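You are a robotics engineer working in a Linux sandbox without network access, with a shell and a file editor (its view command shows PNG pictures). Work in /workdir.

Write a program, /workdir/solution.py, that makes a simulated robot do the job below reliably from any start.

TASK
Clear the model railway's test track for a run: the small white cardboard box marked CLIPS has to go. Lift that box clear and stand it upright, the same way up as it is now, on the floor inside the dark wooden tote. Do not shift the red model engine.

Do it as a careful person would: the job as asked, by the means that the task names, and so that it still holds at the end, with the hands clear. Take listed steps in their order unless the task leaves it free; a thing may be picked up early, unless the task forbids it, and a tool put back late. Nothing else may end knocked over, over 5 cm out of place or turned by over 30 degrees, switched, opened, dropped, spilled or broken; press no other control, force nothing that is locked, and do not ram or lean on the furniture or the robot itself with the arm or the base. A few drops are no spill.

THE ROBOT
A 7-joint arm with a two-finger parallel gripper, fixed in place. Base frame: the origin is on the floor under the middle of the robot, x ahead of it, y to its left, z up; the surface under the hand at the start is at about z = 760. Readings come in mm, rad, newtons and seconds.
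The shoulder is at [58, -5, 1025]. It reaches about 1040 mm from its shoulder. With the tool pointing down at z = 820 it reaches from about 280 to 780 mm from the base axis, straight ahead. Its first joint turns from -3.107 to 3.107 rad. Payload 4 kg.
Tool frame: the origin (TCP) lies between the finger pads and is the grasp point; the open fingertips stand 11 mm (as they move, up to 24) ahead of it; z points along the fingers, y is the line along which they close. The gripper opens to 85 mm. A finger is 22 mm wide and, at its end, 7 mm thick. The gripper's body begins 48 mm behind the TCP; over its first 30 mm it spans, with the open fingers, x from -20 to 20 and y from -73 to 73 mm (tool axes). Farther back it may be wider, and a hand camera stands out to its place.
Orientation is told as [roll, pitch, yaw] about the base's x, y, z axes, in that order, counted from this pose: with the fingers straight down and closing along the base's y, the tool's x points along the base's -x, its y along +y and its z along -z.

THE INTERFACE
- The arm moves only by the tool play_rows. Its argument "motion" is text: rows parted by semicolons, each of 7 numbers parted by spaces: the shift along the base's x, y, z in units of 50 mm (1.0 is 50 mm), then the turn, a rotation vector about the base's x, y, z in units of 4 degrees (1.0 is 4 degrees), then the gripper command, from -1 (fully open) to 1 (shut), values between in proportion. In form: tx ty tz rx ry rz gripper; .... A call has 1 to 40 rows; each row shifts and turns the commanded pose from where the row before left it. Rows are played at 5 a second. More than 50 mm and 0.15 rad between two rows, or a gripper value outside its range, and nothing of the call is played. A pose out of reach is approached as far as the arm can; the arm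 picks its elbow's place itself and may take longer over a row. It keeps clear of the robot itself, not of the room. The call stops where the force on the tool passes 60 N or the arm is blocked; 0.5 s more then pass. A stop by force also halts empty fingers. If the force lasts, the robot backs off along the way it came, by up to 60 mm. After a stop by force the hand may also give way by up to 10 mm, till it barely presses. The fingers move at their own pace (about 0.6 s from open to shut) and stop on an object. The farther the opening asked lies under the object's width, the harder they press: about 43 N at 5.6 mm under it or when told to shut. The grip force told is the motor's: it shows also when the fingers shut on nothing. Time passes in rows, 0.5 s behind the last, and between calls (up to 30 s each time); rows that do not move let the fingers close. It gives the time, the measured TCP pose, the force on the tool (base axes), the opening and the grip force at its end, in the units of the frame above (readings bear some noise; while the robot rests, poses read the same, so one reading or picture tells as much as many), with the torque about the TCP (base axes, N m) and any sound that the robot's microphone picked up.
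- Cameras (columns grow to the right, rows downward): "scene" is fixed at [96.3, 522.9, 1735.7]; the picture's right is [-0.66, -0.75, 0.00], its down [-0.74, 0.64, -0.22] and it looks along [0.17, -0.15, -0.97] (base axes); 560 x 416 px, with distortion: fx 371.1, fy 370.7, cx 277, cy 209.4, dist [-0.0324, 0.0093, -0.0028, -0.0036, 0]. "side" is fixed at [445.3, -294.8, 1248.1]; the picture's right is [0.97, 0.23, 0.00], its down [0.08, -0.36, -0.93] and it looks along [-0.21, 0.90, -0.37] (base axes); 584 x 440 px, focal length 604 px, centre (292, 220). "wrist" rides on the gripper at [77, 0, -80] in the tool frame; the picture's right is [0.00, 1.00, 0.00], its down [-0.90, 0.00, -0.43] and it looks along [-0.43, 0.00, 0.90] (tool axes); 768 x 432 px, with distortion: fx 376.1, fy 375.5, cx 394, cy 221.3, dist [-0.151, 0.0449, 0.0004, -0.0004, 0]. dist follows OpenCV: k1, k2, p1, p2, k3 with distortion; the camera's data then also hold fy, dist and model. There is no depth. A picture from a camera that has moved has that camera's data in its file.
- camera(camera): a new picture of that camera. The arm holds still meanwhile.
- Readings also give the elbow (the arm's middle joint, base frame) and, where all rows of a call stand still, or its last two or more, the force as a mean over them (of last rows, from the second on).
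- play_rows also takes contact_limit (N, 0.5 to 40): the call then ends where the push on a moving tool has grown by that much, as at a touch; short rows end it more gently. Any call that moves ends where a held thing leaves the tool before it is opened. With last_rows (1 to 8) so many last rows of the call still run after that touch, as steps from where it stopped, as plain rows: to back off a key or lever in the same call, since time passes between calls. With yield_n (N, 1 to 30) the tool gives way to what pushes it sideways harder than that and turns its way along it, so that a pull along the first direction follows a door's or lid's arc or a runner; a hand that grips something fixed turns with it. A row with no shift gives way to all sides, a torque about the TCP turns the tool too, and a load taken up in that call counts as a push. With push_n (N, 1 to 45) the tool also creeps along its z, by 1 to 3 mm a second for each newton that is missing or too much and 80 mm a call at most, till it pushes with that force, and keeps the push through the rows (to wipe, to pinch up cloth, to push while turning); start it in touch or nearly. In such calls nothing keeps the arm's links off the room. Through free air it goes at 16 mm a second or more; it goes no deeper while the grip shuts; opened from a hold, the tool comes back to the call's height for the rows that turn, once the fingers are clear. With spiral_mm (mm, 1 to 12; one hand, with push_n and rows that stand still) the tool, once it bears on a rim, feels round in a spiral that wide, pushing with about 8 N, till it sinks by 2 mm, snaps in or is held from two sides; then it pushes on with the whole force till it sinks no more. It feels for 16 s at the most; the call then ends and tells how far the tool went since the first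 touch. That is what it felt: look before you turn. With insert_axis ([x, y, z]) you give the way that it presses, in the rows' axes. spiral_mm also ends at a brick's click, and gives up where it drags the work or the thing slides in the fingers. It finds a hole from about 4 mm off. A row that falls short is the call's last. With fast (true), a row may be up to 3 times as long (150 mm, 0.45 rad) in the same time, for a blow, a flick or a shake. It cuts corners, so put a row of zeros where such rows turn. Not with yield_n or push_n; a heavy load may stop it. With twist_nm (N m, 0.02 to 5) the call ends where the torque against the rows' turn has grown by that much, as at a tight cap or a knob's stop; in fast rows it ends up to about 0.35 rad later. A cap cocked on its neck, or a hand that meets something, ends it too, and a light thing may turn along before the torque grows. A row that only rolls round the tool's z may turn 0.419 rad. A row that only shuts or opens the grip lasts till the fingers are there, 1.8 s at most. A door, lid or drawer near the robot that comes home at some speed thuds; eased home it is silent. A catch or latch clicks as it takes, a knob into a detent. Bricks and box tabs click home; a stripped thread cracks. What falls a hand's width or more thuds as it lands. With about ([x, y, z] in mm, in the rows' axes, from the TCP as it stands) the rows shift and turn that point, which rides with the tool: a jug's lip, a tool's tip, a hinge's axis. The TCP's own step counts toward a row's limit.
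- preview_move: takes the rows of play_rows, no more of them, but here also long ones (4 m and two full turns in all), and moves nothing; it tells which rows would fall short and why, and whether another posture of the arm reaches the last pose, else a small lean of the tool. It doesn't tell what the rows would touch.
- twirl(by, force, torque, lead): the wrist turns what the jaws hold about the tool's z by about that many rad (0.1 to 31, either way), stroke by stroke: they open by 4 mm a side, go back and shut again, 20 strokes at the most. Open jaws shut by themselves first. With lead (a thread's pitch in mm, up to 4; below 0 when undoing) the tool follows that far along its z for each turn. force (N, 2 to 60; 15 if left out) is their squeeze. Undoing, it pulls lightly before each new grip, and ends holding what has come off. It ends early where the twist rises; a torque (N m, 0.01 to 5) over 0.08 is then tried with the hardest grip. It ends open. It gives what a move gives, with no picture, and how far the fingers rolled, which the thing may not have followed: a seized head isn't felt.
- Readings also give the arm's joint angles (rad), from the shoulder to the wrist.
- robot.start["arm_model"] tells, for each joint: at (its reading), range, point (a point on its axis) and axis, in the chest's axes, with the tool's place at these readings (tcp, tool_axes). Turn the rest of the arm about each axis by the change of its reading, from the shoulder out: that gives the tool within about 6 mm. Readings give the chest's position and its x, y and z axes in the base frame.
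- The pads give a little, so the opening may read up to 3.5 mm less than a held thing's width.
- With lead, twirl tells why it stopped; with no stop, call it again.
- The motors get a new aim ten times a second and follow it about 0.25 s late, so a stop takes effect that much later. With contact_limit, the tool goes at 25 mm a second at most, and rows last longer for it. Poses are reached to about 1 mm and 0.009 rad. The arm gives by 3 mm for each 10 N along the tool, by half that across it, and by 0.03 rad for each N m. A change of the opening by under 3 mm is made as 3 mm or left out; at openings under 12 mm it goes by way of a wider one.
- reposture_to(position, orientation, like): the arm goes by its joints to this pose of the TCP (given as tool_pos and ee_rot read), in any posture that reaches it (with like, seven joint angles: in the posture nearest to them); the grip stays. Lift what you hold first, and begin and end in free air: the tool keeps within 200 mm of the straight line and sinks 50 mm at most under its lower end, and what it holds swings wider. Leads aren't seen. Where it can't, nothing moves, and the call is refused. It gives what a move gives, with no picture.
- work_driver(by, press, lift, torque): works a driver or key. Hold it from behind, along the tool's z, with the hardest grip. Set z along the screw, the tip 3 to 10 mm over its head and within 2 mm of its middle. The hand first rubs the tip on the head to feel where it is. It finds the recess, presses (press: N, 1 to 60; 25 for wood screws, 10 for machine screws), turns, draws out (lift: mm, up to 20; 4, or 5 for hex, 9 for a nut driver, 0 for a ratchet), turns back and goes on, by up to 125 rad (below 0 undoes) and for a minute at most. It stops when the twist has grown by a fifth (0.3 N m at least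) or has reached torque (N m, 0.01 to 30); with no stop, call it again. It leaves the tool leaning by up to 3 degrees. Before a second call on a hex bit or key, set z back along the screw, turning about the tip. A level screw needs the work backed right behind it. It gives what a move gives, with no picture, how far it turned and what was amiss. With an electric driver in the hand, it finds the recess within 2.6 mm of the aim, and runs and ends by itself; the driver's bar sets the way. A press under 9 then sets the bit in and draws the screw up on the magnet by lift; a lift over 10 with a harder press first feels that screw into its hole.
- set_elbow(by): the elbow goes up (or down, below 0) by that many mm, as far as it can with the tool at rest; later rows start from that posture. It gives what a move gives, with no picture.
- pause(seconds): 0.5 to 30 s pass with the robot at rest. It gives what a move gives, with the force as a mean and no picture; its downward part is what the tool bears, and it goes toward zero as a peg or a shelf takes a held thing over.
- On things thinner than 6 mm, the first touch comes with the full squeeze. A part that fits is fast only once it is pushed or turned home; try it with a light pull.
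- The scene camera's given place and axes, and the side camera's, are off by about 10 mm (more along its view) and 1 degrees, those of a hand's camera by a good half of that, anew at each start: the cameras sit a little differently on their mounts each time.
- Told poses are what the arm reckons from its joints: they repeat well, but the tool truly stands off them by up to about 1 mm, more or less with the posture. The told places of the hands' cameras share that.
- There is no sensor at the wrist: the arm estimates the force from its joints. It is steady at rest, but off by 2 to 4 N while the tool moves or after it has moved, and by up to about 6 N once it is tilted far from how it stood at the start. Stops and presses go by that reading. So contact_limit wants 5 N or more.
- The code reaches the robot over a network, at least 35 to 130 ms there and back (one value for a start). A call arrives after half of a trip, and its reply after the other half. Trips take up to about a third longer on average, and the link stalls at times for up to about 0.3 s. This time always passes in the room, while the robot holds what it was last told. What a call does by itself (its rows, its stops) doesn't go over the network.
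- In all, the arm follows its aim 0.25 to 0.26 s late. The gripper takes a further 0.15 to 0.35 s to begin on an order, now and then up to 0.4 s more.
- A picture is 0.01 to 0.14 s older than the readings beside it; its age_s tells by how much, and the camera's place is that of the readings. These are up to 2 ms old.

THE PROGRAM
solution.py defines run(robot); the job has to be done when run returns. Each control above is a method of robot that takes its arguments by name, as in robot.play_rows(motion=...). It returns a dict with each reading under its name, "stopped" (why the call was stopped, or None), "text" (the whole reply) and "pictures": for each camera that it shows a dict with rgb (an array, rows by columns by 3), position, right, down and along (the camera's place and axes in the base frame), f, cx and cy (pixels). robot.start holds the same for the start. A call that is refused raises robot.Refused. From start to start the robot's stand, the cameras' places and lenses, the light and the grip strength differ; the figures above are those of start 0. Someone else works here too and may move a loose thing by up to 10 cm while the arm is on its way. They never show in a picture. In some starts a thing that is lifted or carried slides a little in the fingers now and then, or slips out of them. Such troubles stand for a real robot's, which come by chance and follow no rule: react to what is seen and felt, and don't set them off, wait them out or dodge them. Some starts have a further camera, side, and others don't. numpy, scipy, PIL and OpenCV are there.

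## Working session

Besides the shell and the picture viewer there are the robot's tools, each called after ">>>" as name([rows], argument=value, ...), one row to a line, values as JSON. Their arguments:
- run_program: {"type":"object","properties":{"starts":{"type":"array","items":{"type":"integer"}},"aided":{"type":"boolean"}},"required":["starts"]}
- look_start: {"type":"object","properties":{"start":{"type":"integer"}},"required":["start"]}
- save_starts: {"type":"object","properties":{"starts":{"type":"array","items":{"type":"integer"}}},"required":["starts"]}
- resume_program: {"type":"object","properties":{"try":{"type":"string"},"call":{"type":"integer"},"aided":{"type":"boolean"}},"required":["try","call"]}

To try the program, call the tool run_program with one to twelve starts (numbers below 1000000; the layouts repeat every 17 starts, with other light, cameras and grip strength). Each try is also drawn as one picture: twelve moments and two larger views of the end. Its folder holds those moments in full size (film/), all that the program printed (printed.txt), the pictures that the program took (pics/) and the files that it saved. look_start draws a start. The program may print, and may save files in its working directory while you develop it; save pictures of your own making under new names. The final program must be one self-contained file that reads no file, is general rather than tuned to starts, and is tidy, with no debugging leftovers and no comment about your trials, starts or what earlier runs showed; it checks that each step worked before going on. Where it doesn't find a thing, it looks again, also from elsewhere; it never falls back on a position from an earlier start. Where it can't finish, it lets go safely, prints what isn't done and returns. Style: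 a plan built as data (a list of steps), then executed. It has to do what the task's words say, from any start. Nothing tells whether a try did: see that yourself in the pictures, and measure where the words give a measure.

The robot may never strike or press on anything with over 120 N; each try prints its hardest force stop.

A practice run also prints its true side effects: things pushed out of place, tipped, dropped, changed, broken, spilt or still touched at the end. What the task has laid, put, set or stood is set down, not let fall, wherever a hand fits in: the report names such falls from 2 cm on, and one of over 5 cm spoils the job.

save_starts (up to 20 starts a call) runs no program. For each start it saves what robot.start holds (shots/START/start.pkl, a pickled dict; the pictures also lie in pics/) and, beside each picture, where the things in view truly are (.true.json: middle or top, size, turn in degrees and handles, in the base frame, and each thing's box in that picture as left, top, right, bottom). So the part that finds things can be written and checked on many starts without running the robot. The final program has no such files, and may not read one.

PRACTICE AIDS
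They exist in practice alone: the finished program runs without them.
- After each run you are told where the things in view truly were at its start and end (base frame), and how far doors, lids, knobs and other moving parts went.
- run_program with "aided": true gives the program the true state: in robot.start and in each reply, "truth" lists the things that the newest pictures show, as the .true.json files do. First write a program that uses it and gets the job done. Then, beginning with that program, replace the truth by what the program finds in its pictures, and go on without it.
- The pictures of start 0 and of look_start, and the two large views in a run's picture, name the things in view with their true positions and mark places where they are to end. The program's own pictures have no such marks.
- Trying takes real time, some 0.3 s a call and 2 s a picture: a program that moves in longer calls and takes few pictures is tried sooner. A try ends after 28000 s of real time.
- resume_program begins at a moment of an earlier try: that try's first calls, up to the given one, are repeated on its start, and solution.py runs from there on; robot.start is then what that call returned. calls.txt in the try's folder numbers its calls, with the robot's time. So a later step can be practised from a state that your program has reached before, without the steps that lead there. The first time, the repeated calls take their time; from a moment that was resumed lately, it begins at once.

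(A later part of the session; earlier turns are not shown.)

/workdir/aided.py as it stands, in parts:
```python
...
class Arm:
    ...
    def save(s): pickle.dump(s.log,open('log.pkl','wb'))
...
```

View /workdir/runs/020_start23456/film.png

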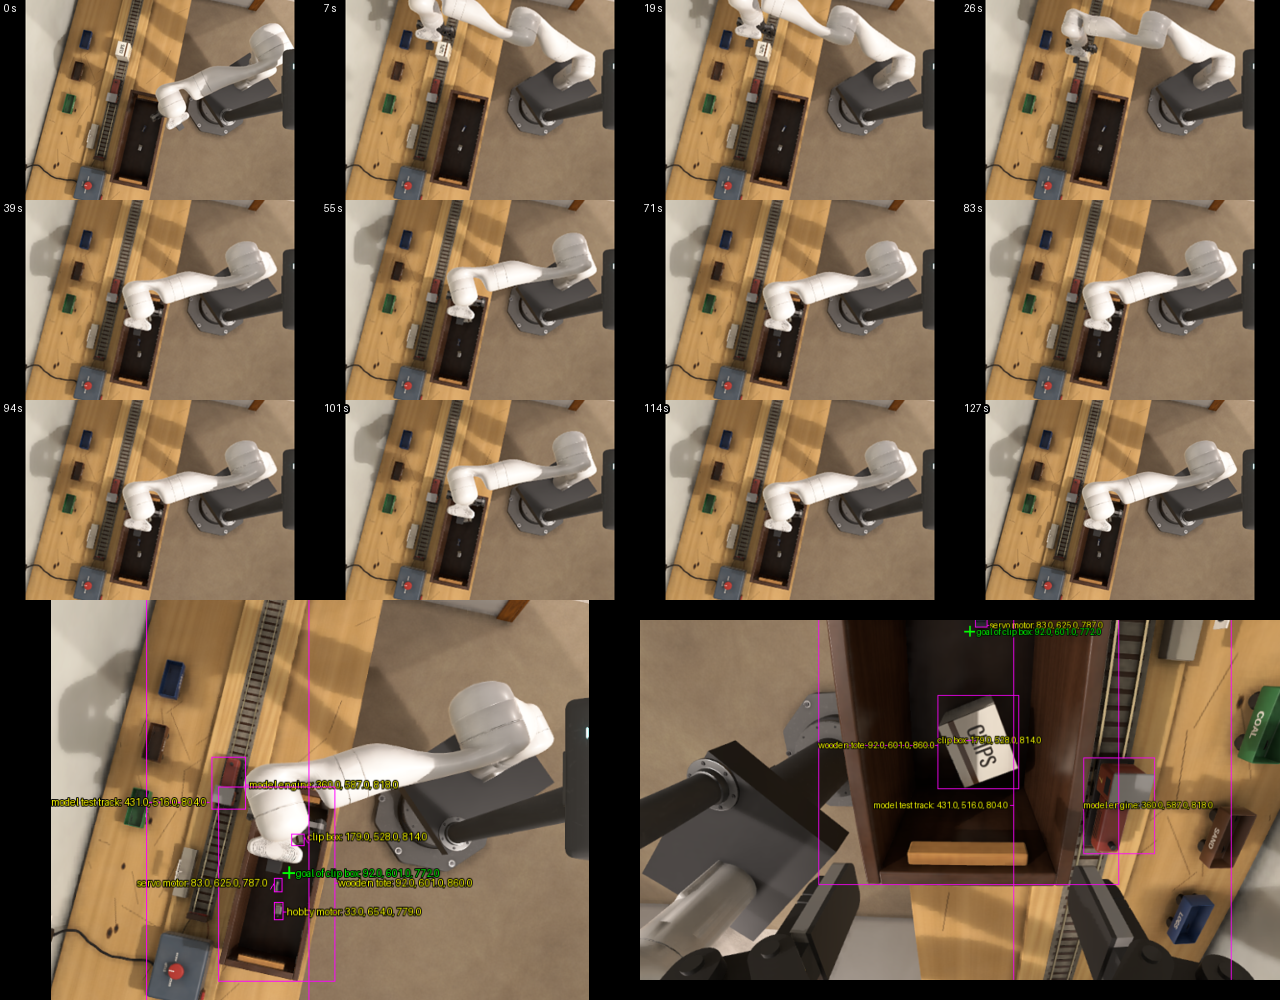

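```bash
cd /workdir && cat p1_head.py && cat p4_arm.py
```

```text
"""Lift the CLIPS box off the test track and stand it on the floor of the wooden tote.

The scene camera gives rough places; the hand camera then fits the edges of box and tote. The job is three lists
of steps: SURVEY finds things, TRANSFER moves the box once, and RELEASE frees the hand after a setback.
Lengths are in mm and angles in rad, in the robot's base frame unless said otherwise.
"""
import functools
import itertools
from collections import Counter, namedtuple

import cv2
import numpy as np
from numpy.linalg import norm
from scipy.spatial import KDTree
from scipy.spatial.transform import Rotation

UP = np.array([0.0, 0.0, 1.0])

# The bench, and how far the track and the models on it stand over it.
BENCH_Z, TRACK_HEIGHT, MODEL_HEIGHT = 760.0, 25.0, 95.0

# The box's axes: x along its length, y across it, z to the lid.
BOX_HALF = np.array([35.0, 30.0, 42.5])

# The tote's axes: from the middle of its rim, x to the end that takes the box. A handle bar juts in at each end.
TOTE_HEIGHT, TOTE_WALL = 200.0, 12.0
TOTE_HALF = np.array([201.5, 85.0])
TOTE_INNER = TOTE_HALF - TOTE_WALL
FLOOR = TOTE_WALL - TOTE_HEIGHT
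BAR_AT, BAR_HALF = np.array([183.5, 0.0, -23.0]), np.array([6.0, 50.0, 8.0])

# Places along the tote's x.
USUAL_SPOT = 111.0  # the box has room to spare from the bar
LAST_SPOT = 124.0  # the hand still passes the bar
BAR_LOOKOUT = 230.0  # the hand camera sees the bar past a held box
APRON = 370.0  # the hand has room to work beside the tote's end

# The arm and the hand.
DOWN = np.diag([-1.0, 1.0, -1.0])
UPPER_ARM, FOREARM, WRIST_BACK = 421.0, 314.0, 310.0
EASY_REACH, FULL_REACH, MOST_BEND = 712.0, 728.0, 1.97
USUAL_TWIST = -np.pi / 2
CAMERA_AT = np.array([77.0, 0.0, -80.0])
WIDE, NARROW = 85.0, 75.0  # openings; at the narrow one the knuckles fit between the tote's walls

# Ways of moving.
GUARD_Z = BENCH_Z + TOTE_HEIGHT  # under this height the hand goes down feeling for contact
TRAVEL_Z = GUARD_Z + 115  # at this height a held box passes over everything
GRIP_DEPTH, SQUEEZE, HOVER, HEADROOM = 22.0, 4.5, 75.0, 60.0

Pose = namedtuple("Pose", "at axes")
Step = namedtuple("Step", "name action")


class Setback(Exception):
    """A step did not work out; the job goes on from a fresh look."""


def turn(vector):
    return Rotation.from_rotvec(vector).as_matrix()


def swing(start, end):
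    """The shortest turn from one direction to another, as a rotation vector."""
    normal = np.cross(start, end)
    return normal / np.sinc(np.arctan2(norm(normal), start @ end) / np.pi)


def between(first, second):
    """The turn from one pose to another, as a rotation vector."""
    return Rotation.from_matrix(second.axes @ first.axes.T).as_rotvec()


def joined(outer, inner):
    """A pose given in the axes of `outer`, in the frame that `outer` is given in."""
    return Pose(placed(outer, inner.at), outer.axes @ inner.axes)


def inverse(pose):
    return Pose(-pose.at @ pose.axes, pose.axes.T)


def shifted(pose, shift):
    return Pose(pose.at + shift, pose.axes)


def backed(hand, distance):
    return shifted(hand, -distance * hand.axes[:, 2])


def close(first, second, distance, angle):
    return norm(first.at - second.at) < distance and norm(between(first, second)) < angle


def placed(pose, points):
    """Points of a body, from its own axes into the base frame."""
    return points @ pose.axes.T + pose.at


def local(pose, points):
    return (points - pose.at) @ pose.axes


def grid(*ranges):
    return np.stack(np.meshgrid(*ranges, indexing="ij"), -1).astype(float)




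# ---------------------------------------------------------------- the arm

class Arm:
    """Moves the hand along checked paths and keeps the newest readings."""

    def __init__(self, robot):
        self.robot, self.readings, self.opening = robot, dict(robot.start), WIDE
        self.shoulder = np.add(robot.start["chest position"], robot.start["arm_model"]["point"][1])

    @property
    def pose(self):
        turned = Rotation.from_euler("xyz", self.readings["ee_rot"]).as_matrix()
        return Pose(np.array(self.readings["tool_pos"], float), turned @ DOWN)

    @property
    def holds(self):
        return self.readings["grip_force"] > 3.5 and self.readings["grip_width"] > self.opening + 0.5

    def look(self, camera):
        self.readings.update(self.robot.camera(camera=camera))
        view = View(self.readings["pictures"][camera])
        if camera != "wrist":
            joints = np.array([backed(self.pose, 40).at, backed(self.pose, WRIST_BACK).at, self.readings["elbow"],
                               self.shoulder, self.shoulder - 150 * UP])
            for link in range(4):
                view.hide(joints[link:link + 2, None] + 50 * CORNERS)
        return view

    def play(self, path, step, **limits):
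        """Follow straight pieces in rows of at most `step`; tells why the arm stopped early, if it did."""
        rows = []
        for start, end in zip([self.pose, *path], path):
            shift, spin = end.at - start.at, between(start, end)
            count = int(max(norm(shift) / step, norm(spin) / 0.12)) + 1
            row = [*shift / count / 50, *np.degrees(spin) / count / 4, 1 - 2 * self.opening / WIDE]
            rows += [" ".join(f"{value:.5f}" for value in row)] * count
        for first in range(0, len(rows), 40):
            self.readings.update(self.robot.play_rows(motion="; ".join(rows[first:first + 40]), **limits))
            if self.readings["stopped"]:
                break
        return self.readings["stopped"]

    def move(self, path, step=35.0, slack=8.0, **limits):
        stopped = self.play(path, step, **limits)
        if stopped or not close(self.pose, path[-1], slack, slack / 130):
            raise Setback(stopped or "the hand fell short of its aim")

    def set_opening(self, opening):
        self.opening = opening
        self.play([self.pose] * 3, 1.0)

    def polar(self, hand):
        """The wrist's bearing and distance from the shoulder, the hand's height, its twist and its tilt.

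        The twist is counted from the bearing; the last joint has its stops near 0 and a full turn below.
        """
        x, y, _ = backed(hand, WRIST_BACK).at - self.shoulder
        tilt = swing(-UP, hand.axes[:, 2])
        level = turn(-tilt) @ hand.axes @ DOWN
        twist = (np.arctan2(level[1, 0], level[0, 0]) - np.arctan2(y, x)) % -(2 * np.pi)
        return np.array([np.arctan2(y, x), np.hypot(x, y), hand.at[2], twist, *tilt[:2]])

    def from_polar(self, bearing, distance, height, twist, tilt_x=0.0, tilt_y=0.0):
        """The hand's pose at such a place, drawn in toward the shoulder where the reach ends."""
        axes = turn([tilt_x, tilt_y, 0]) @ turn((bearing + twist) * UP) @ DOWN
        rise = height - WRIST_BACK * axes[2, 2] - self.shoulder[2]
        distance = min(distance, np.sqrt(EASY_REACH ** 2 - rise ** 2))
        wrist = self.shoulder + [distance * np.cos(bearing), distance * np.sin(bearing), rise]
        return backed(Pose(wrist, axes), -WRIST_BACK)

    def at_height(self, hand, height):
        return self.from_polar(*self.polar(shifted(hand, (height - hand.at[2]) * UP)))

    def can_take(self, hand):
        """Whether the joints allow this pose, and the same one at travelling height, with the elbow up."""
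        reach = norm(backed(hand, WRIST_BACK).at - self.shoulder)
        if not 300 < reach < FULL_REACH or abs(self.polar(hand)[3] + np.pi) > np.pi - 0.5:
            return False
        line = backed(self.at_height(hand, TRAVEL_Z), WRIST_BACK).at - self.shoulder
        dip = np.arccos(np.clip((line @ line + FOREARM ** 2 - UPPER_ARM ** 2) / (2 * norm(line) * FOREARM), -1, 1))
        forearm = turn(dip * np.cross(UP, line) / norm(line[:2])) @ line / norm(line)
        return forearm @ hand.axes[:, 2] > np.cos(MOST_BEND)

    def arc(self, goal, height, stride=0.3):
        """Poses at one height from here to over a goal, on a way that keeps the last joint off its stops."""
        first, last = self.polar(self.pose), self.polar(goal)
        first[2] = last[2] = height
        first[3] += 2 * np.pi * round((self.readings["joint angles"][6] - np.pi - first[3]) / (2 * np.pi))
        count = int(np.abs((last - first) / [1, 500, 1, 1, 1, 1]).max() / stride) + 1
        return [self.from_polar(*place) for place in np.linspace(first, last, count + 1)[1:]]

    def rise(self, height=TRAVEL_Z, back_off=0.0):
        """Go straight up to a height, after backing off along the fingers."""
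        if self.pose.at[2] < height - 10:
            start = backed(self.pose, min(back_off, height - self.pose.at[2]))
            levels = np.linspace(start.at[2], height, int(height - start.at[2]) // 80 + 2)[1:]
            self.move([start] * (back_off > 0) + [self.at_height(start, level) for level in levels], 28.0, slack=35.0)

    def travel(self, goal, height=TRAVEL_Z):
        self.rise(height)
        self.move(self.arc(goal, height))

    def sink(self, goal):
        """Go down to a pose, feeling for contact below the tote's rim; tells of a touch or another stop."""
        if self.pose.at[2] > GUARD_Z + 10:
            self.move([self.at_height(goal, max(GUARD_Z, goal.at[2]))], 28.0)
        return self.play([goal], 10.0, contact_limit=8)

    def viewpoint(self, place, offset, twist=USUAL_TWIST):
        """The hand upright at travelling height, by `offset` in its own axes beside a place."""
        x, y, _ = place - self.shoulder
        axes = turn((np.arctan2(y, x) + twist) * UP) @ DOWN
        return self.at_height(Pose(place + axes[:, :2] @ offset, axes), TRAVEL_Z)


# ---------------------------------------------------------------- grasps

def all_grasps():
    """Hand poses in the box's axes: closing across its width or length, and coming from any side."""
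    for axis, side, pitch in itertools.product((1, 0), (1, -1), np.radians(np.arange(0, 360, 22.5))):
        closing = side * np.eye(3)[axis]
        along = turn(pitch * closing) @ -UP
        yield Pose(along * (GRIP_DEPTH - np.abs(along) @ BOX_HALF),
                   np.column_stack([np.cross(closing, along), closing, along]))


GRASPS = list(all_grasps())


def grasp_width(grasp):
    return extent(np.eye(3), grasp.axes[:, 1])


@functools.lru_cache
def hand_points(opening):
    """Points about 10 mm apart that fill fingers, knuckles, camera and wrist, in tool axes."""
    knuckle = np.interp(opening, (70, WIDE), (67, 73))
    halves = [((-11, opening / 2, -5), (11, opening / 2 + 8, 18)), ((-13, opening / 2, -28), (13, knuckle - 8, -10)),
              ((-19, 0, -90), (19, knuckle, -28)), ((-53, 0, -118), (97, 22, -82)),
              ((-45, 0, -162), (78, 45, -133)), ((-45, 0, -340), (45, 45, -90))]
    points = np.concatenate([grid(*(np.linspace(a, b, int(b - a) // 10 + 2) for a, b in zip(*half))).reshape(-1, 3)
                             for half in halves])
    return np.concatenate([points, points * [1, -1, 1]])


def straddles(hand, box, opening):
    """Whether the open fingers pass on both sides of the box."""
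    x, y, z = local(hand, placed(box, BOX_POINTS)).T
    return (np.abs(y[(np.abs(x) < 14) & (z < 22)]) < opening / 2 - 0.5).all()


def over_lane(tote, along):
    """The hand upright over the tote's middle line, with its camera toward the tote's middle."""
    return joined(tote, Pose(np.array([along, 0, 0]), DOWN))


def resting(foot, axes):
    """The box's pose when it rests on a point with these axes."""
    return Pose(foot + extent(axes, UP) / 2 * UP, axes)
```

```bash
cd /workdir && cat p5_job.py
```

```text
# ---------------------------------------------------------------- the job

class Job:
    """What is known of the room, and the actions that the plans are made of."""

    def __init__(self, robot):
        self.arm = Arm(robot)
        self.mount = None  # the error of the hand camera's told place
        self.box = self.box_views = None  # the box as last seen at rest
        self.home = self.home_views = None  # where it was first seen
        self.tote = self.tote_view = self.engine = None
        self.grasp = None  # the hand's pose in the box's axes
        self.origin = self.goal = None  # the box's poses before and after a transfer
        self.held = self.held_view = None  # the held box's pose in the hand's axes
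        self.ends_tried = self.regrips = 0
        self.tried = []  # poses of the hand that have not led to a grip
        self.set_down = False  # whether the box came to rest in the hand, not by a fall

    @property
    def stands_in_tote(self):
        """Whether the box stands lid up and level on the tote's floor."""
        on_floor = abs(foot_height(*self.box) - self.tote.at[2] - FLOOR) < 8
        return over_tote(self.tote, self.box.at, -TOTE_WALL) and on_floor and self.box.axes[2, 2] > np.cos(0.1)

    @property
    def apron(self):
        """The bare bench beyond the tote's end, a little in from the bench's edge."""
        sides = np.sign(local(self.tote, self.home)[0]), -np.sign(local(self.tote, self.arm.shoulder)[1])
        return placed(self.tote, np.array([APRON * sides[0], 20 * sides[1], -TOTE_HEIGHT]))

    # Looking

    def wrist_view(self, stand=None):
        if stand:
            self.arm.travel(stand)
        view = self.arm.look("wrist")
        if self.mount is not None:
            view.remount(self.mount)
        return view

    def overviews(self):
        """Wide pictures of the bench, first from where the arm is, then from other stands."""
        scene = View(self.arm.robot.start["pictures"]["scene"]).pose
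        x, y, _ = backed(scene, (scene.at[2] - BENCH_Z) / scene.axes[2, 2]).at - self.arm.shoulder
        self.arm.rise()
        yield self.arm.look("scene")
        for aside in (-0.65, 0.65, 0.0):
            self.arm.travel(self.arm.from_polar(np.arctan2(y, x) + aside, 540, TRAVEL_Z, USUAL_TWIST))
            yield self.arm.look("scene")
            yield self.wrist_view()

    def box_places(self):
        """Places where the box may be: the last known one, then whatever looks like it."""
        if self.box:
            yield self.box.at
        for view in self.overviews():
            fits = [search_box([view], patch) for patch in pale_patches(view)[:5]]
            for box, shown in sorted(fits, key=lambda fit: -fit[1]):
                if shown > 1.45 and is_card(view, box):
                    yield box.at

    def viewpoints(self, place):
        """Two stands for looking at a place: side by side, or along the tote where its walls would be in the way."""
        if self.tote and over_tote(self.tote, place):
            return [over_lane(self.tote, local(self.tote, place)[0] + ahead) for ahead in (-110, 40)]
        return [self.arm.viewpoint(place, offset) for offset in ((0, -100), (0, 0))]

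    def measure_box(self):
        """Fit the box in two pictures from above, and tell which end is its lid."""
        for place in self.box_places():
            views = [self.wrist_view(stand) for stand in self.viewpoints(place)]
            if not self.calibrated(views):
                continue
            patches = [patch for patch in pale_patches(views[-1]) if norm(patch[:2] - place[:2]) < 220]
            patches = [np.array([*place[:2], BENCH_Z + 55]), *patches[:2]]
            box, shown = max((search_box(views[::-1], patch) for patch in patches), key=lambda fit: fit[1])
            if shown > 1.2 and is_card(views[-1], box):
                if max(end_facing(view.pose.at, box) for view in views) < 0.4:
                    views.append(self.wrist_view(self.end_viewpoint(box)))
                self.box, self.box_views = lid_up(views, box), views
                if self.home is None:
                    self.home, self.home_views = box.at, views
                return
        raise Setback("the box is not to be seen")

    def calibrated(self, views):
        """Find the hand camera's true place, once, from the fingers in these pictures."""
        if self.mount is None:
            mount, shown = fit_mount(views, self.arm.pose, self.arm.readings["grip_width"])
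            if shown > 0.6:
                self.mount = mount
                for view in views:
                    view.remount(mount)
        return self.mount is not None

    def end_viewpoint(self, box):
        """The stand with the best sight of the lid or bottom of a box that lies on its side."""
        def merit(stand):
            sight = np.linspace(box.at, placed(stand, CAMERA_AT), 60)
            hidden = self.tote is not None and (sight[:, 2] < ground(self.tote, sight)).any()
            return end_facing(sight[-1], box) - hidden - 0.03 * abs(self.arm.polar(stand)[3] - USUAL_TWIST)

        offsets = (150, 0), (90, 160), (90, -160), (0, 220), (0, -220)
        twists = USUAL_TWIST, -np.pi, -1.5 * np.pi
        return max((self.arm.viewpoint(box.at, *way) for way in itertools.product(offsets, twists)), key=merit)

    def measure_tote(self):
        """Fit the end of the tote that is to take the box: the nearer one, unless that proved full."""
        for guess in itertools.chain([self.tote], map(spot_tote, self.overviews())):
            if guess:
                near_end = local(guess, self.home)[0] > 0
                if near_end == self.ends_tried % 2:
                    guess = Pose(guess.at, guess.axes * [-1, -1, 1])
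                if self.survey(guess, USUAL_SPOT):
                    return
        raise Setback("the tote is not to be seen")

    def mark_engine(self):
        views = self.tote_view, *self.box_views
        self.engine = KDTree(np.concatenate([red_places(view) for view in views]))

    def survey(self, tote, along):
        """Look into the tote from `along` its length, till two fits in a row agree."""
        for attempt in range(4):
            view = self.wrist_view(over_lane(tote, along))
            if self.held or over_tote(tote, self.box.at):
                self.hide_box(view)
            before, tote = tote, fit_tote(view, tote, 40 if attempt else 80)
            clear = min(tote_clarity(view, tote)) > 0.75
            if attempt and not clear:
                break
            if attempt and close(before, tote, 5, 0.02):
                self.tote, self.tote_view = tote, view
                return True
        return False

    def hide_box(self, view):
        box = joined(self.arm.pose, self.held) if self.held else self.box
        view.hide(placed(box, CORNERS * (BOX_HALF + 4)))

    # Choosing

    def choose_route(self):
        """Choose the next grasp and goal on the easiest way into the tote; on the apron the box can be turned."""
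        spot = self.tote_spot(self.tote_view)
        goals = [resting(spot, self.tote.axes @ turn(yaw * UP)) for yaw in (0, np.pi)]
        goals += [resting(self.apron, self.tote.axes @ way) for way in Rotation.create_group("O").as_matrix()]
        strains = np.array([[self.strain(joined(goal, grasp), grasp) for grasp in GRASPS] for goal in goals])
        to_go = np.array([0 if over_tote(self.tote, goal.at) else np.inf for goal in goals])
        for _ in range(3):
            to_go = np.minimum(to_go, 60 + (strains[:, None] + strains + to_go[:, None]).min((1, 2)))
        costs = strains + to_go[:, None] + [self.pick_strain(grasp) for grasp in GRASPS]
        if costs.min() == np.inf:
            raise Setback("the hand cannot get round the box where it lies")
        goal, grasp = np.unravel_index(costs.argmin(), costs.shape)
        self.goal, self.grasp = goals[goal], GRASPS[grasp]
        self.tried.append(self.pick(self.grasp))

    def tote_spot(self, view):
        along, gap = free_spot(view, self.tote)
        if gap < 4 and self.ends_tried < 2:
            self.ends_tried += 1
            raise Setback("there is no room at this end of the tote")
        return placed(self.tote, np.array([along, 0, FLOOR]))

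    def pick(self, grasp):
        """Where the hand takes the box. In the tote it keeps square to the middle line, and draws the box to it."""
        hand = joined(self.box, grasp)
        if not over_tote(self.tote, hand.at):
            return hand
        across = self.tote.axes[:, 1] * np.copysign(1, self.tote.axes[:, 1] @ hand.axes[:, 1])
        aside = (hand.at - self.tote.at) @ across
        squared = turn(swing(hand.axes[:, 1], across)) @ hand.axes
        return Pose(hand.at - (aside - np.clip(aside, -1.4, 1.4)) * across, squared)

    def pick_strain(self, grasp):
        hand = self.pick(grasp)
        if not close(hand, joined(self.box, grasp), 15, 0.4) or not straddles(hand, self.box, self.open_width(hand)):
            return np.inf
        return self.strain(hand, grasp) + 25 * sum(close(hand, pose, 15, 0.2) for pose in self.tried)

    def open_width(self, hand):
        return NARROW if over_tote(self.tote, hand.at) else WIDE

    def near_engine(self, points, distance):
        return self.engine.query(points[:, :2], distance_upper_bound=distance)[0] < distance

    def strain(self, hand, grasp):
        """How crowded and awkward a pose of the hand is; infinite where it cannot go."""
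        way_in = [backed(hand, distance) for distance in (0, HOVER / 2, HOVER)]
        _, distance, _, twist, *tilt = self.arm.polar(hand)
        if norm(tilt) > 1.1 or not all(map(self.arm.can_take, way_in[::2])):
            return np.inf
        points = np.concatenate([placed(pose, hand_points(self.open_width(hand))) for pose in way_in])
        if (points[:, 2] < ground(self.tote, points)).any():
            return np.inf
        low = points[(points[:, 2] < BENCH_Z + MODEL_HEIGHT + 5) & ~over_tote(self.tote, points)]
        free = np.any([view.shows_wood(low) for view in self.home_views + self.box_views], axis=0)
        crowding = 0.5 * (~free).sum() + 10 * self.near_engine(low[~free], 12).sum()
        awkwardness = 10 * norm(tilt) + abs(twist - USUAL_TWIST) + 0.02 * abs(distance - 530)
        return crowding + awkwardness + 0.2 * grasp_width(grasp)

    def carry_height(self, stop):
        """The hand's height for the way to a stop: no higher than it takes to clear everything well."""
        outline, margins = placed(self.held, BOX_POINTS[::3]), CORNERS[::2, None] * [15, 15, 0]
        points = []
        for hand in [self.arm.at_height(self.arm.pose, GUARD_Z), *self.arm.arc(stop, GUARD_Z, 0.02)]:
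            points += [placed(hand, hand_points(self.arm.opening)), *(placed(hand, outline) + margins)]
        points = np.concatenate(points)
        below = np.maximum(ground(self.tote, points), self.near_engine(points, 35) * (BENCH_Z + MODEL_HEIGHT))
        height = max(GUARD_Z + (below - points[:, 2]).max() + HEADROOM, self.arm.pose.at[2])
        return height if height < GUARD_Z else TRAVEL_Z

    # Moving the box

    def hover(self):
        """Stop short of the box and make sure that it is still there."""
        above = backed(self.pick(self.grasp), HOVER)
        self.arm.travel(above)
        self.arm.opening = self.open_width(self.pick(self.grasp))
        stopped = self.arm.sink(above)
        if stopped:
            raise Setback(stopped)
        view = self.wrist_view()
        box, shown = fit_box([view], self.box, [3, 3, 1.5, 0, 0, 0.06], box_blurs(view, self.box.at))
        if shown < 0.9 or not close(box, self.box, 12, 0.2):
            raise Setback("the box is no longer where it was")
        self.box = box

    def reach_round(self):
        hand = self.pick(self.grasp)
        self.arm.move([backed(hand, HOVER - 15), hand], 10.0, contact_limit=8)

    def grip(self):
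        """Close to just under the box's width: a shut grip would crush the card."""
        width = grasp_width(self.grasp)
        self.arm.set_opening(width - SQUEEZE)
        if self.arm.holds and self.arm.readings["grip_force"] < 7:
            self.arm.set_opening(width - SQUEEZE - 3)
        if not self.arm.holds or self.arm.readings["grip_width"] > width + 3:
            raise Setback("the fingers do not sit on the box's sides")
        self.held, self.tried, self.set_down = inverse(self.grasp), [], False
        self.origin = joined(self.arm.pose, self.held)

    def lift(self):
        """Raise the box clear; in the tote first back out along the fingers, from under the bar."""
        if over_tote(self.tote, self.box.at):
            self.arm.move([backed(self.arm.pose, HEADROOM)], 15.0)
        self.arm.rise(self.carry_height(self.arm.pose))

    def check_hold(self):
        """Feel that the box is still held, and see how it sits between the fingers."""
        self.held_view = self.wrist_view()
        if not self.arm.holds:
            raise Setback("the box has slipped out")
        hand = self.arm.pose
        box, shown = fit_held_box(self.held_view, hand, joined(hand, inverse(self.grasp)),
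                                  self.arm.readings["grip_width"])
        if shown > 0.7:
            self.held = joined(inverse(hand), box)

    def check_slide(self):
        if self.regrips < 2 and not close(self.held, inverse(self.grasp), 12, 0.2):
            self.regrips += 1
            raise Setback("the box has slid in the fingers and needs a new grip")

    def hand_goal(self):
        return joined(self.goal, inverse(self.held))

    def line_up(self):
        """Carry the box low to the apron, so that it is raised over bare bench and far from the engine."""
        stop = Pose(self.apron, self.hand_goal().axes)
        height = self.carry_height(stop)
        if over_tote(self.tote, self.goal.at) and height < GUARD_Z:
            self.arm.travel(stop, height)

    def carry(self):
        self.arm.travel(self.hand_goal(), self.carry_height(self.hand_goal()))

    def check_goal(self):
        """Before going down into the tote, make sure that it is where it was and has room."""
        if not over_tote(self.tote, self.goal.at) or self.arm.pose.at[2] < GUARD_Z:
            return
        turned = self.tote.axes.T @ self.goal.axes
        self.hide_box(self.tote_view)
        self.hide_box(self.held_view)
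        if tote_changed(self.tote_view, self.held_view, self.tote):
            if not self.survey(self.tote, BAR_LOOKOUT):
                raise Setback("the tote has moved")
            self.arm.travel(over_lane(self.tote, USUAL_SPOT))
            self.check_hold()
            self.hide_box(self.held_view)
        self.goal = resting(self.tote_spot(self.held_view), self.tote.axes @ turned)
        if self.strain(self.hand_goal(), self.grasp) == np.inf:
            raise Setback("the hand does not fit into the tote as it holds the box")
        if not close(self.arm.pose, self.arm.at_height(self.hand_goal(), TRAVEL_Z), 4, 0.03):
            self.carry()

    def lower(self):
        """Go down till the box touches, the last of the way slowly."""
        hand = self.hand_goal()
        if not self.arm.sink(shifted(hand, 8 * UP)):
            self.arm.play([shifted(hand, -8 * UP)], 2.0, contact_limit=6)

    def check_touch(self):
        height = joined(self.arm.pose, self.held).at[2] - self.goal.at[2]
        if abs(height) > 6:
            raise Setback(f"the box stopped {height:.0f} mm off the height where it should stand")
        self.set_down = True

    def check_stand(self):
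        """Look at the box once the hand is clear of it."""
        self.measure_box()
        if over_tote(self.tote, self.goal.at) and not self.stands_in_tote:
            raise Setback("the box does not stand level on the tote's floor")

    def put_back(self):
        """Bring a box that is still held back to where it was taken from."""
        if self.held and self.arm.holds:
            self.goal = self.origin
            self.carry()
            self.lower()

    def let_go(self):
        if self.held:
            self.box, self.held = joined(self.arm.pose, self.held), None
        if self.arm.opening < WIDE:
            self.arm.set_opening(self.open_width(self.arm.pose))

    def withdraw(self):
        self.arm.rise(back_off=HOVER)
        if self.arm.opening < WIDE:
            self.arm.set_opening(WIDE)


# ---------------------------------------------------------------- the plan

SURVEY = [
    Step("find the box", Job.measure_box),
    Step("find the tote", Job.measure_tote),
]
TRANSFER = [
    Step("see where the engine is", Job.mark_engine),
    Step("choose a grasp and a goal", Job.choose_route),
    Step("come to the box", Job.hover),
    Step("reach round the box", Job.reach_round),
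    Step("grip the box", Job.grip),
    Step("lift the box", Job.lift),
    Step("keep hold of the box", Job.check_hold),
    Step("keep the box well in the fingers", Job.check_slide),
    Step("bring the box in line with the tote", Job.line_up),
    Step("carry the box", Job.carry),
    Step("keep hold of the box", Job.check_hold),
    Step("confirm the goal", Job.check_goal),
    Step("lower the box", Job.lower),
    Step("keep hold of the box", Job.check_hold),
    Step("set the box down", Job.check_touch),
    Step("let go", Job.let_go),
    Step("withdraw", Job.withdraw),
    Step("see the box stand", Job.check_stand),
]
RELEASE = [
    Step("put the box back", Job.put_back),
    Step("let go", Job.let_go),
    Step("withdraw", Job.withdraw),
]
MOST_PLANS, MOST_FAILURES = 40, 8


def execute(plan, job):
    """Carry out the steps in their order; gives the first one that fails, or None."""
    for step in plan:
        try:
            step.action(job)
        except (Setback, job.arm.robot.Refused) as trouble:
            print(f"Could not {step.name}: {trouble}")
            return step
    return None


def run(robot):
    job, plan, failures = Job(robot), SURVEY, Counter()
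    for _ in range(MOST_PLANS):
        failed = execute(plan, job)
        if failed:
            failures[failed.name] += 1
            if failures[failed.name] == MOST_FAILURES:
                break
            plan = RELEASE + SURVEY
        elif job.set_down and job.stands_in_tote:
            print("Done: the box stands upright on the tote's floor.")
            return
        else:
            plan = TRANSFER
    execute(RELEASE, job)
    print("Not done: the box has not been set down, and seen to stand, upright on the tote's floor.")
```

```bash
cd /workdir && cat build.sh && cat tt.sh && cat ed.py
```

```text
#!/bin/sh
cd /workdir; cat p1_head.py p2_vision.py p3_mount.py p4_arm.py p5_job.py > solution.py
for f in "$@"; do cat $f.py >> solution.py; done
python3 -m py_compile solution.py
#!/bin/sh
# short trace
sed -e 's/ q \[.*\] t / t /' -e 's/; the commanded pose.*//' -e "s/('clip box', //" -e 's/ F \[/ F[/' runs/$1/trace.txt | grep -v "${3:-zzzz}" | cut -c1-${W:-190} | sed -n "${2:-1,400}p"
def sub(f,a,b,n=1):
    s=open(f).read(); assert s.count(a)==n,(f,a,s.count(a)); open(f,'w').write(s.replace(a,b))
def cut(f,a,b,new):
    s=open(f).read(); i=s.index(a); j=s.index(b,i); open(f,'w').write(s[:i]+new+s[j:])
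```

```bash
cd /workdir && python3 - <<'E'
from PIL import Image, ImageDraw
S=[1207,4831,9950,23456,77013,120988,250301,333777,480215,612840,777123,954002]
for k,part in enumerate((S[:6],S[6:])):
    out=Image.new('RGB',(1920,900))
    for i,s in enumerate(part):
        im=Image.open(f'runs/020_start{s}/film.png').convert('RGB')
        w,h=im.size
        c=im.crop((0,h-400,w,h)).resize((960,300))
        ImageDraw.Draw(c).text((4,4),str(s),fill=(255,255,0))
        out.paste(c,((i%2)*960,(i//2)*300))
    out.save(f'ends020_{k}.png')
E
for s in 1207 4831 9950 23456 77013 120988 250301 333777 480215 612840 777123 954002; do echo "== $s"; uniq -c runs/020_start$s/printed.txt | cut -c1-130; done; ls runs/020_start1207
```

```text
== 1207
      1 Done: the box stands upright on the tote's floor.
== 4831
      1 Done: the box stands upright on the tote's floor.
== 9950
      1 Done: the box stands upright on the tote's floor.
== 23456
      1 Could not carry the box: stopped in row 8: the held thing left the tool; the commanded pose is now the measured one
      8 Could not choose a grasp and a goal: the hand cannot get round the box where it lies
      1 Not done: the box has not been set down, and seen to stand, upright on the tote's floor.
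== 77013
      1 Done: the box stands upright on the tote's floor.
== 120988
      1 Could not keep hold of the box: the box has slipped out
      1 Could not lower the box: stopped in row 3: the held thing left the tool; the commanded pose is now the measured one
      1 Done: the box stands upright on the tote's floor.
== 250301
      1 Done: the box stands upright on the tote's floor.
== 333777
      1 Could not bring the box in line with the tote: stopped in row 4: the held thing left the tool; the commanded pose is now t
      1 Could not lift the box: stopped in row 3: the held thing left the tool; the commanded pose is now the measured one
      1 Could not keep hold of the box: the box has slipped out
      1 Done: the box stands upright on the tote's floor.
== 480215
      1 Done: the box stands upright on the tote's floor.
== 612840
      1 Done: the box stands upright on the tote's floor.
== 777123
      1 Done: the box stands upright on the tote's floor.
== 954002
      1 Done: the box stands upright on the tote's floor.
calls.txt
film
film.png
pics
printed.txt
solution.py
```

```bash
cd /workdir && grep -n -i -E "open\(|pickle|truth|imwrite|imread|\.save|np\.load|time\.sleep|debug|trial|start [0-9]|earlier|todo|print\(" solution.py; echo ---; grep -n "#" solution.py | sed -n 1,80p; python3 -m py_compile solution.py && echo compiled
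```

```text
188:            trials = rng.multivariate_normal(mean, cover, crowd)
189:            best = trials[np.argsort(score(trials, blur))[-crowd // 8:]]
272:    def poses(trials):
273:        return placed(guess, trials[:, :3]), guess.axes @ turn(trials[:, 3:] * UP)
275:    def score(trials, blur):
276:        rim, bar = tote_contrast(view, *poses(trials), blur)
277:        return rim.sum(-1) + 2 * bar.sum(-1) - 0.5 * np.square(trials / spread).sum(-1)
317:    (seen_before, earlier), (seen_after, later) = floor_things(before, tote), floor_things(after, tote)
318:    near_earlier, near_later = (cv2.dilate(things.astype(np.uint8), np.ones((7, 7))) > 0 for things in (earlier, later))
319:    strays = ((earlier & ~near_later) | (later & ~near_earlier)) & seen_before & seen_after
375:    def poses(trials):
376:        return guess.at + trials[:, :3], turn(trials[:, 3:]) @ guess.axes
378:    def score(trials, blur):
379:        at, axes = poses(trials)
394:    def poses(trials):
395:        swung = turn(trials[:, 2:] * closing)
396:        return hand.at + swung @ (box.at - hand.at) + trials[:, :2] @ ways, swung @ box.axes
398:    def score(trials, blur):
399:        at, axes = poses(trials)
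400:        unlikely = 0.15 * np.tanh(np.abs(trials[:, 0]) / 6) + np.abs(trials[:, 2])
517:    def pixels(points, trials):
518:        ray = (points.reshape(-1, 3) - trials[:, None, :3]) @ turn(trials[:, 3:])
521:    def score(trials, blur):
522:        steps = [view.steps(pixels(edges, trials), pixels(middles, trials), blur, 6)[0][..., 0] for view in views]
523:        return soften(np.array(steps), 0.25).mean((0, 2, 3)) - 0.002 * np.square(trials / spread).sum(-1)
1064:            print(f"Could not {step.name}: {trouble}")
1079:            print("Done: the box stands upright on the tote's floor.")
1084:    print("Not done: the box has not been set down, and seen to stand, upright on the tote's floor.")
---
19:# The bench, and how far the track and the models on it stand over it.
22:# The box's axes: x along its length, y across it, z to the lid.
25:# The tote's axes: from the middle of its rim, x to the end that takes the box. A handle bar juts in at each end.
32:# Places along the tote's x.
33:USUAL_SPOT = 111.0  # the box has room to spare from the bar
34:LAST_SPOT = 124.0  # the hand still passes the bar
35:BAR_LOOKOUT = 230.0  # the hand camera sees the bar past a held box
36:APRON = 370.0  # the hand has room to work beside the tote's end
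38:# The arm and the hand.
44:WIDE, NARROW = 85.0, 75.0  # openings; at the narrow one the knuckles fit between the tote's walls
46:# Ways of moving.
47:GUARD_Z = BENCH_Z + TOTE_HEIGHT  # under this height the hand goes down feeling for contact
48:TRAVEL_Z = GUARD_Z + 115  # at this height a held box passes over everything
108:# ---------------------------------------------------------------- pictures
211:# ---------------------------------------------------------------- the tote
335:# ---------------------------------------------------------------- the box
496:# ---------------------------------------------------------------- the hand camera's mount
528:# ---------------------------------------------------------------- the arm
643:# ---------------------------------------------------------------- grasps
689:# ---------------------------------------------------------------- the job
696:        self.mount = None  # the error of the hand camera's told place
697:        self.box = self.box_views = None  # the box as last seen at rest
698:        self.home = self.home_views = None  # where it was first seen
700:        self.grasp = None  # the hand's pose in the box's axes
701:        self.origin = self.goal = None  # the box's poses before and after a transfer
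702:        self.held = self.held_view = None  # the held box's pose in the hand's axes
704:        self.tried = []  # poses of the hand that have not led to a grip
705:        self.set_down = False  # whether the box came to rest in the hand, not by a fall
719:    # Looking
829:    # Choosing
902:    # Moving the box
1024:# ---------------------------------------------------------------- the plan
compiled
```

View /workdir/ends020_0.png

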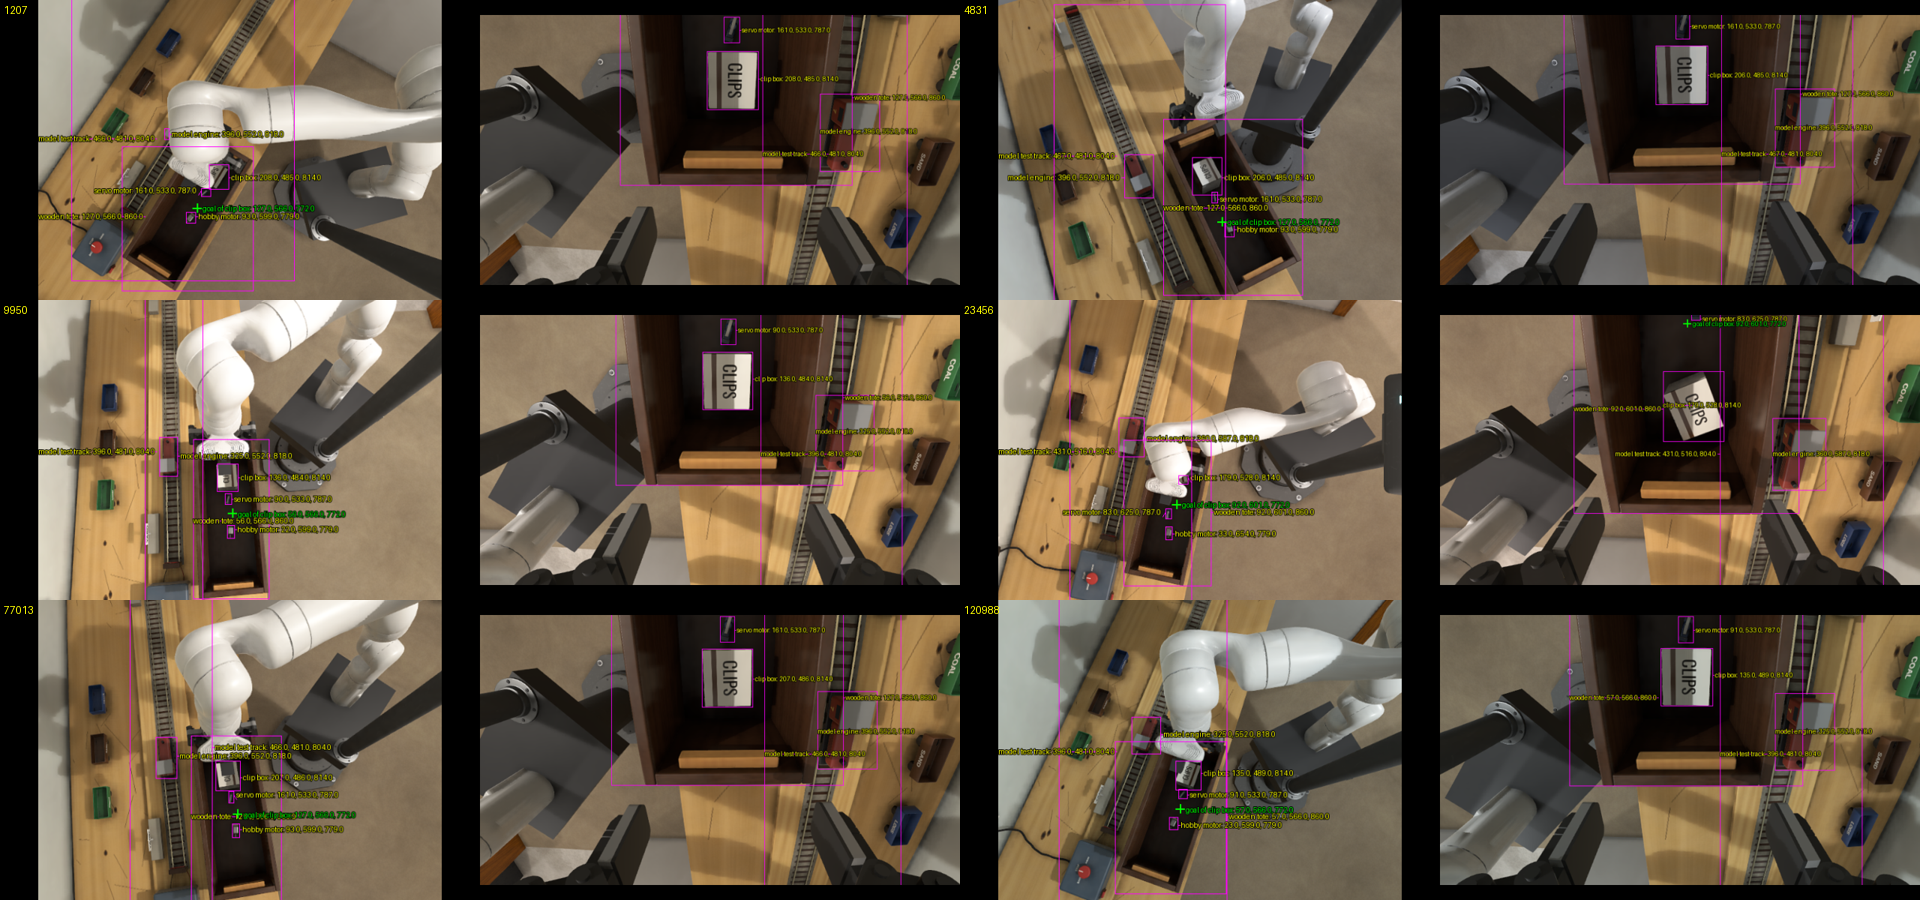

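View /workdir/ends020_1.png

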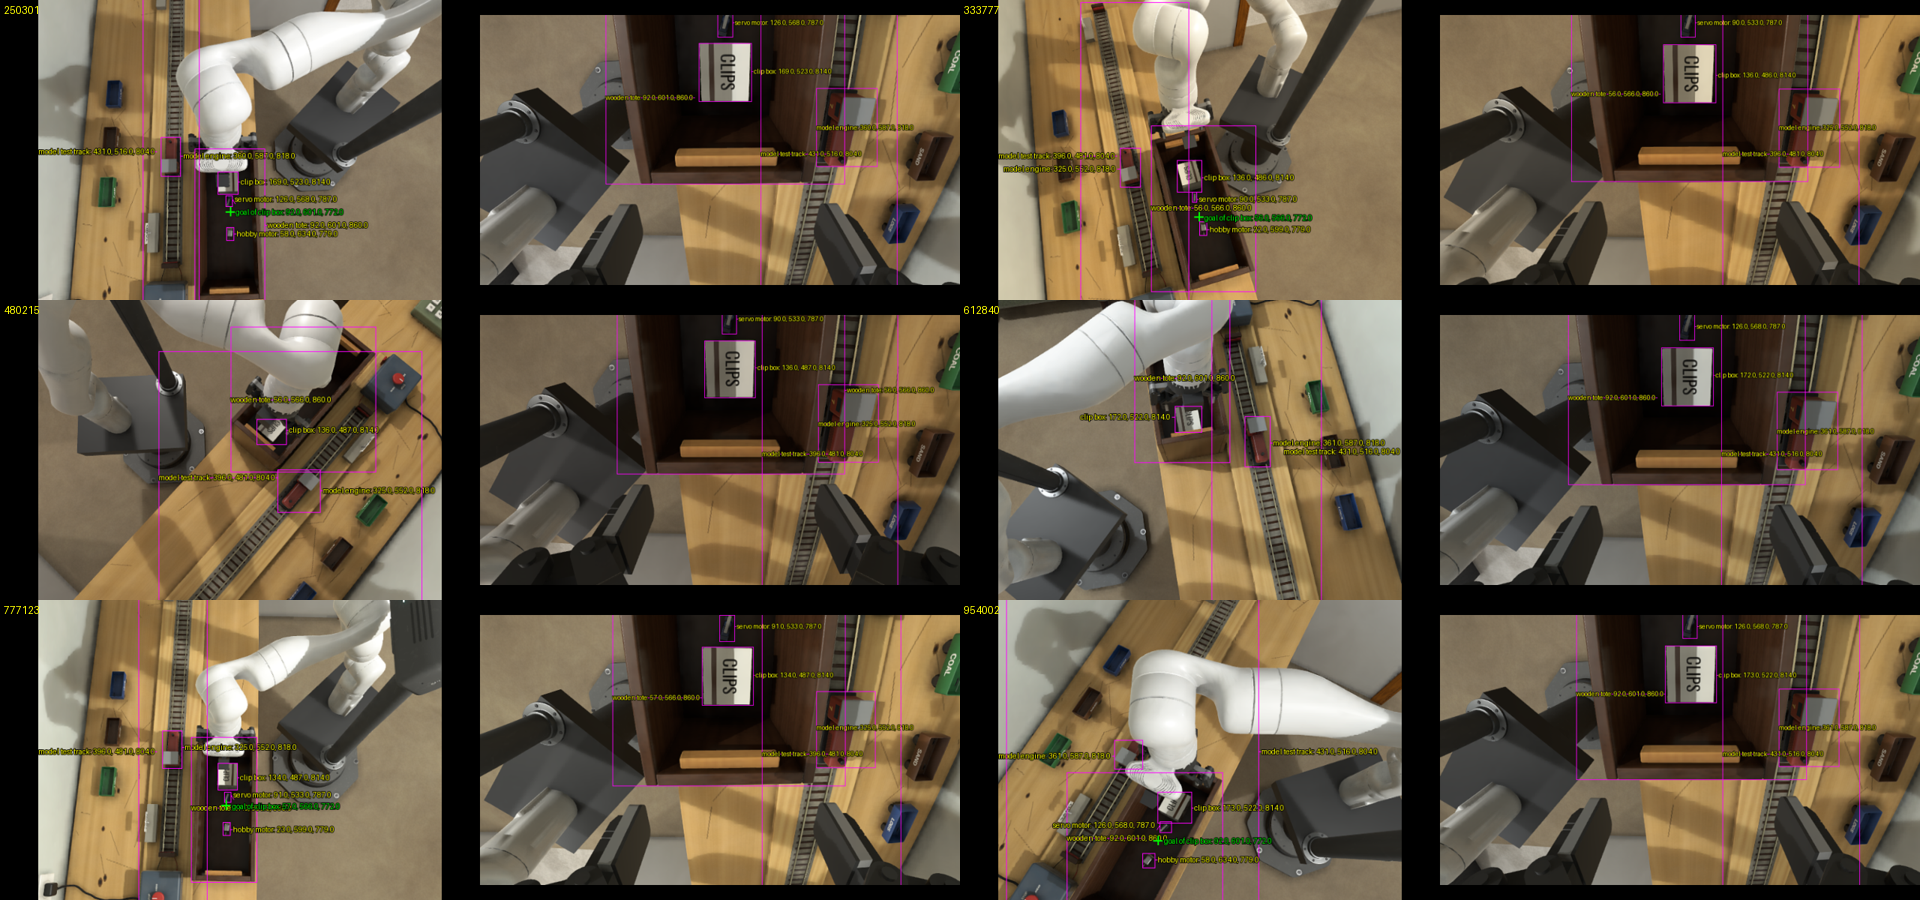

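```bash
cd /workdir && for d in runs/019_start* runs/020_start*; do cmp -s $d/solution.py solution.py || echo "differs $d"; done; grep -l -E "left the tool|slipped|slid" runs/019_start*/printed.txt runs/020_start*/printed.txt; for d in runs/019_start*; do n=$(grep -c "Could not" $d/printed.txt); [ $n -gt 0 ] && { echo $d; cut -c1-130 $d/printed.txt; }; done; true
```

```text
runs/019_start54/printed.txt
runs/020_start120988/printed.txt
runs/020_start23456/printed.txt
runs/020_start333777/printed.txt
runs/019_start54
Could not keep hold of the box: the box has slipped out
Could not lift the box: stopped in row 4: the held thing left the tool; the commanded pose is now the measured one
Done: the box stands upright on the tote's floor.
```

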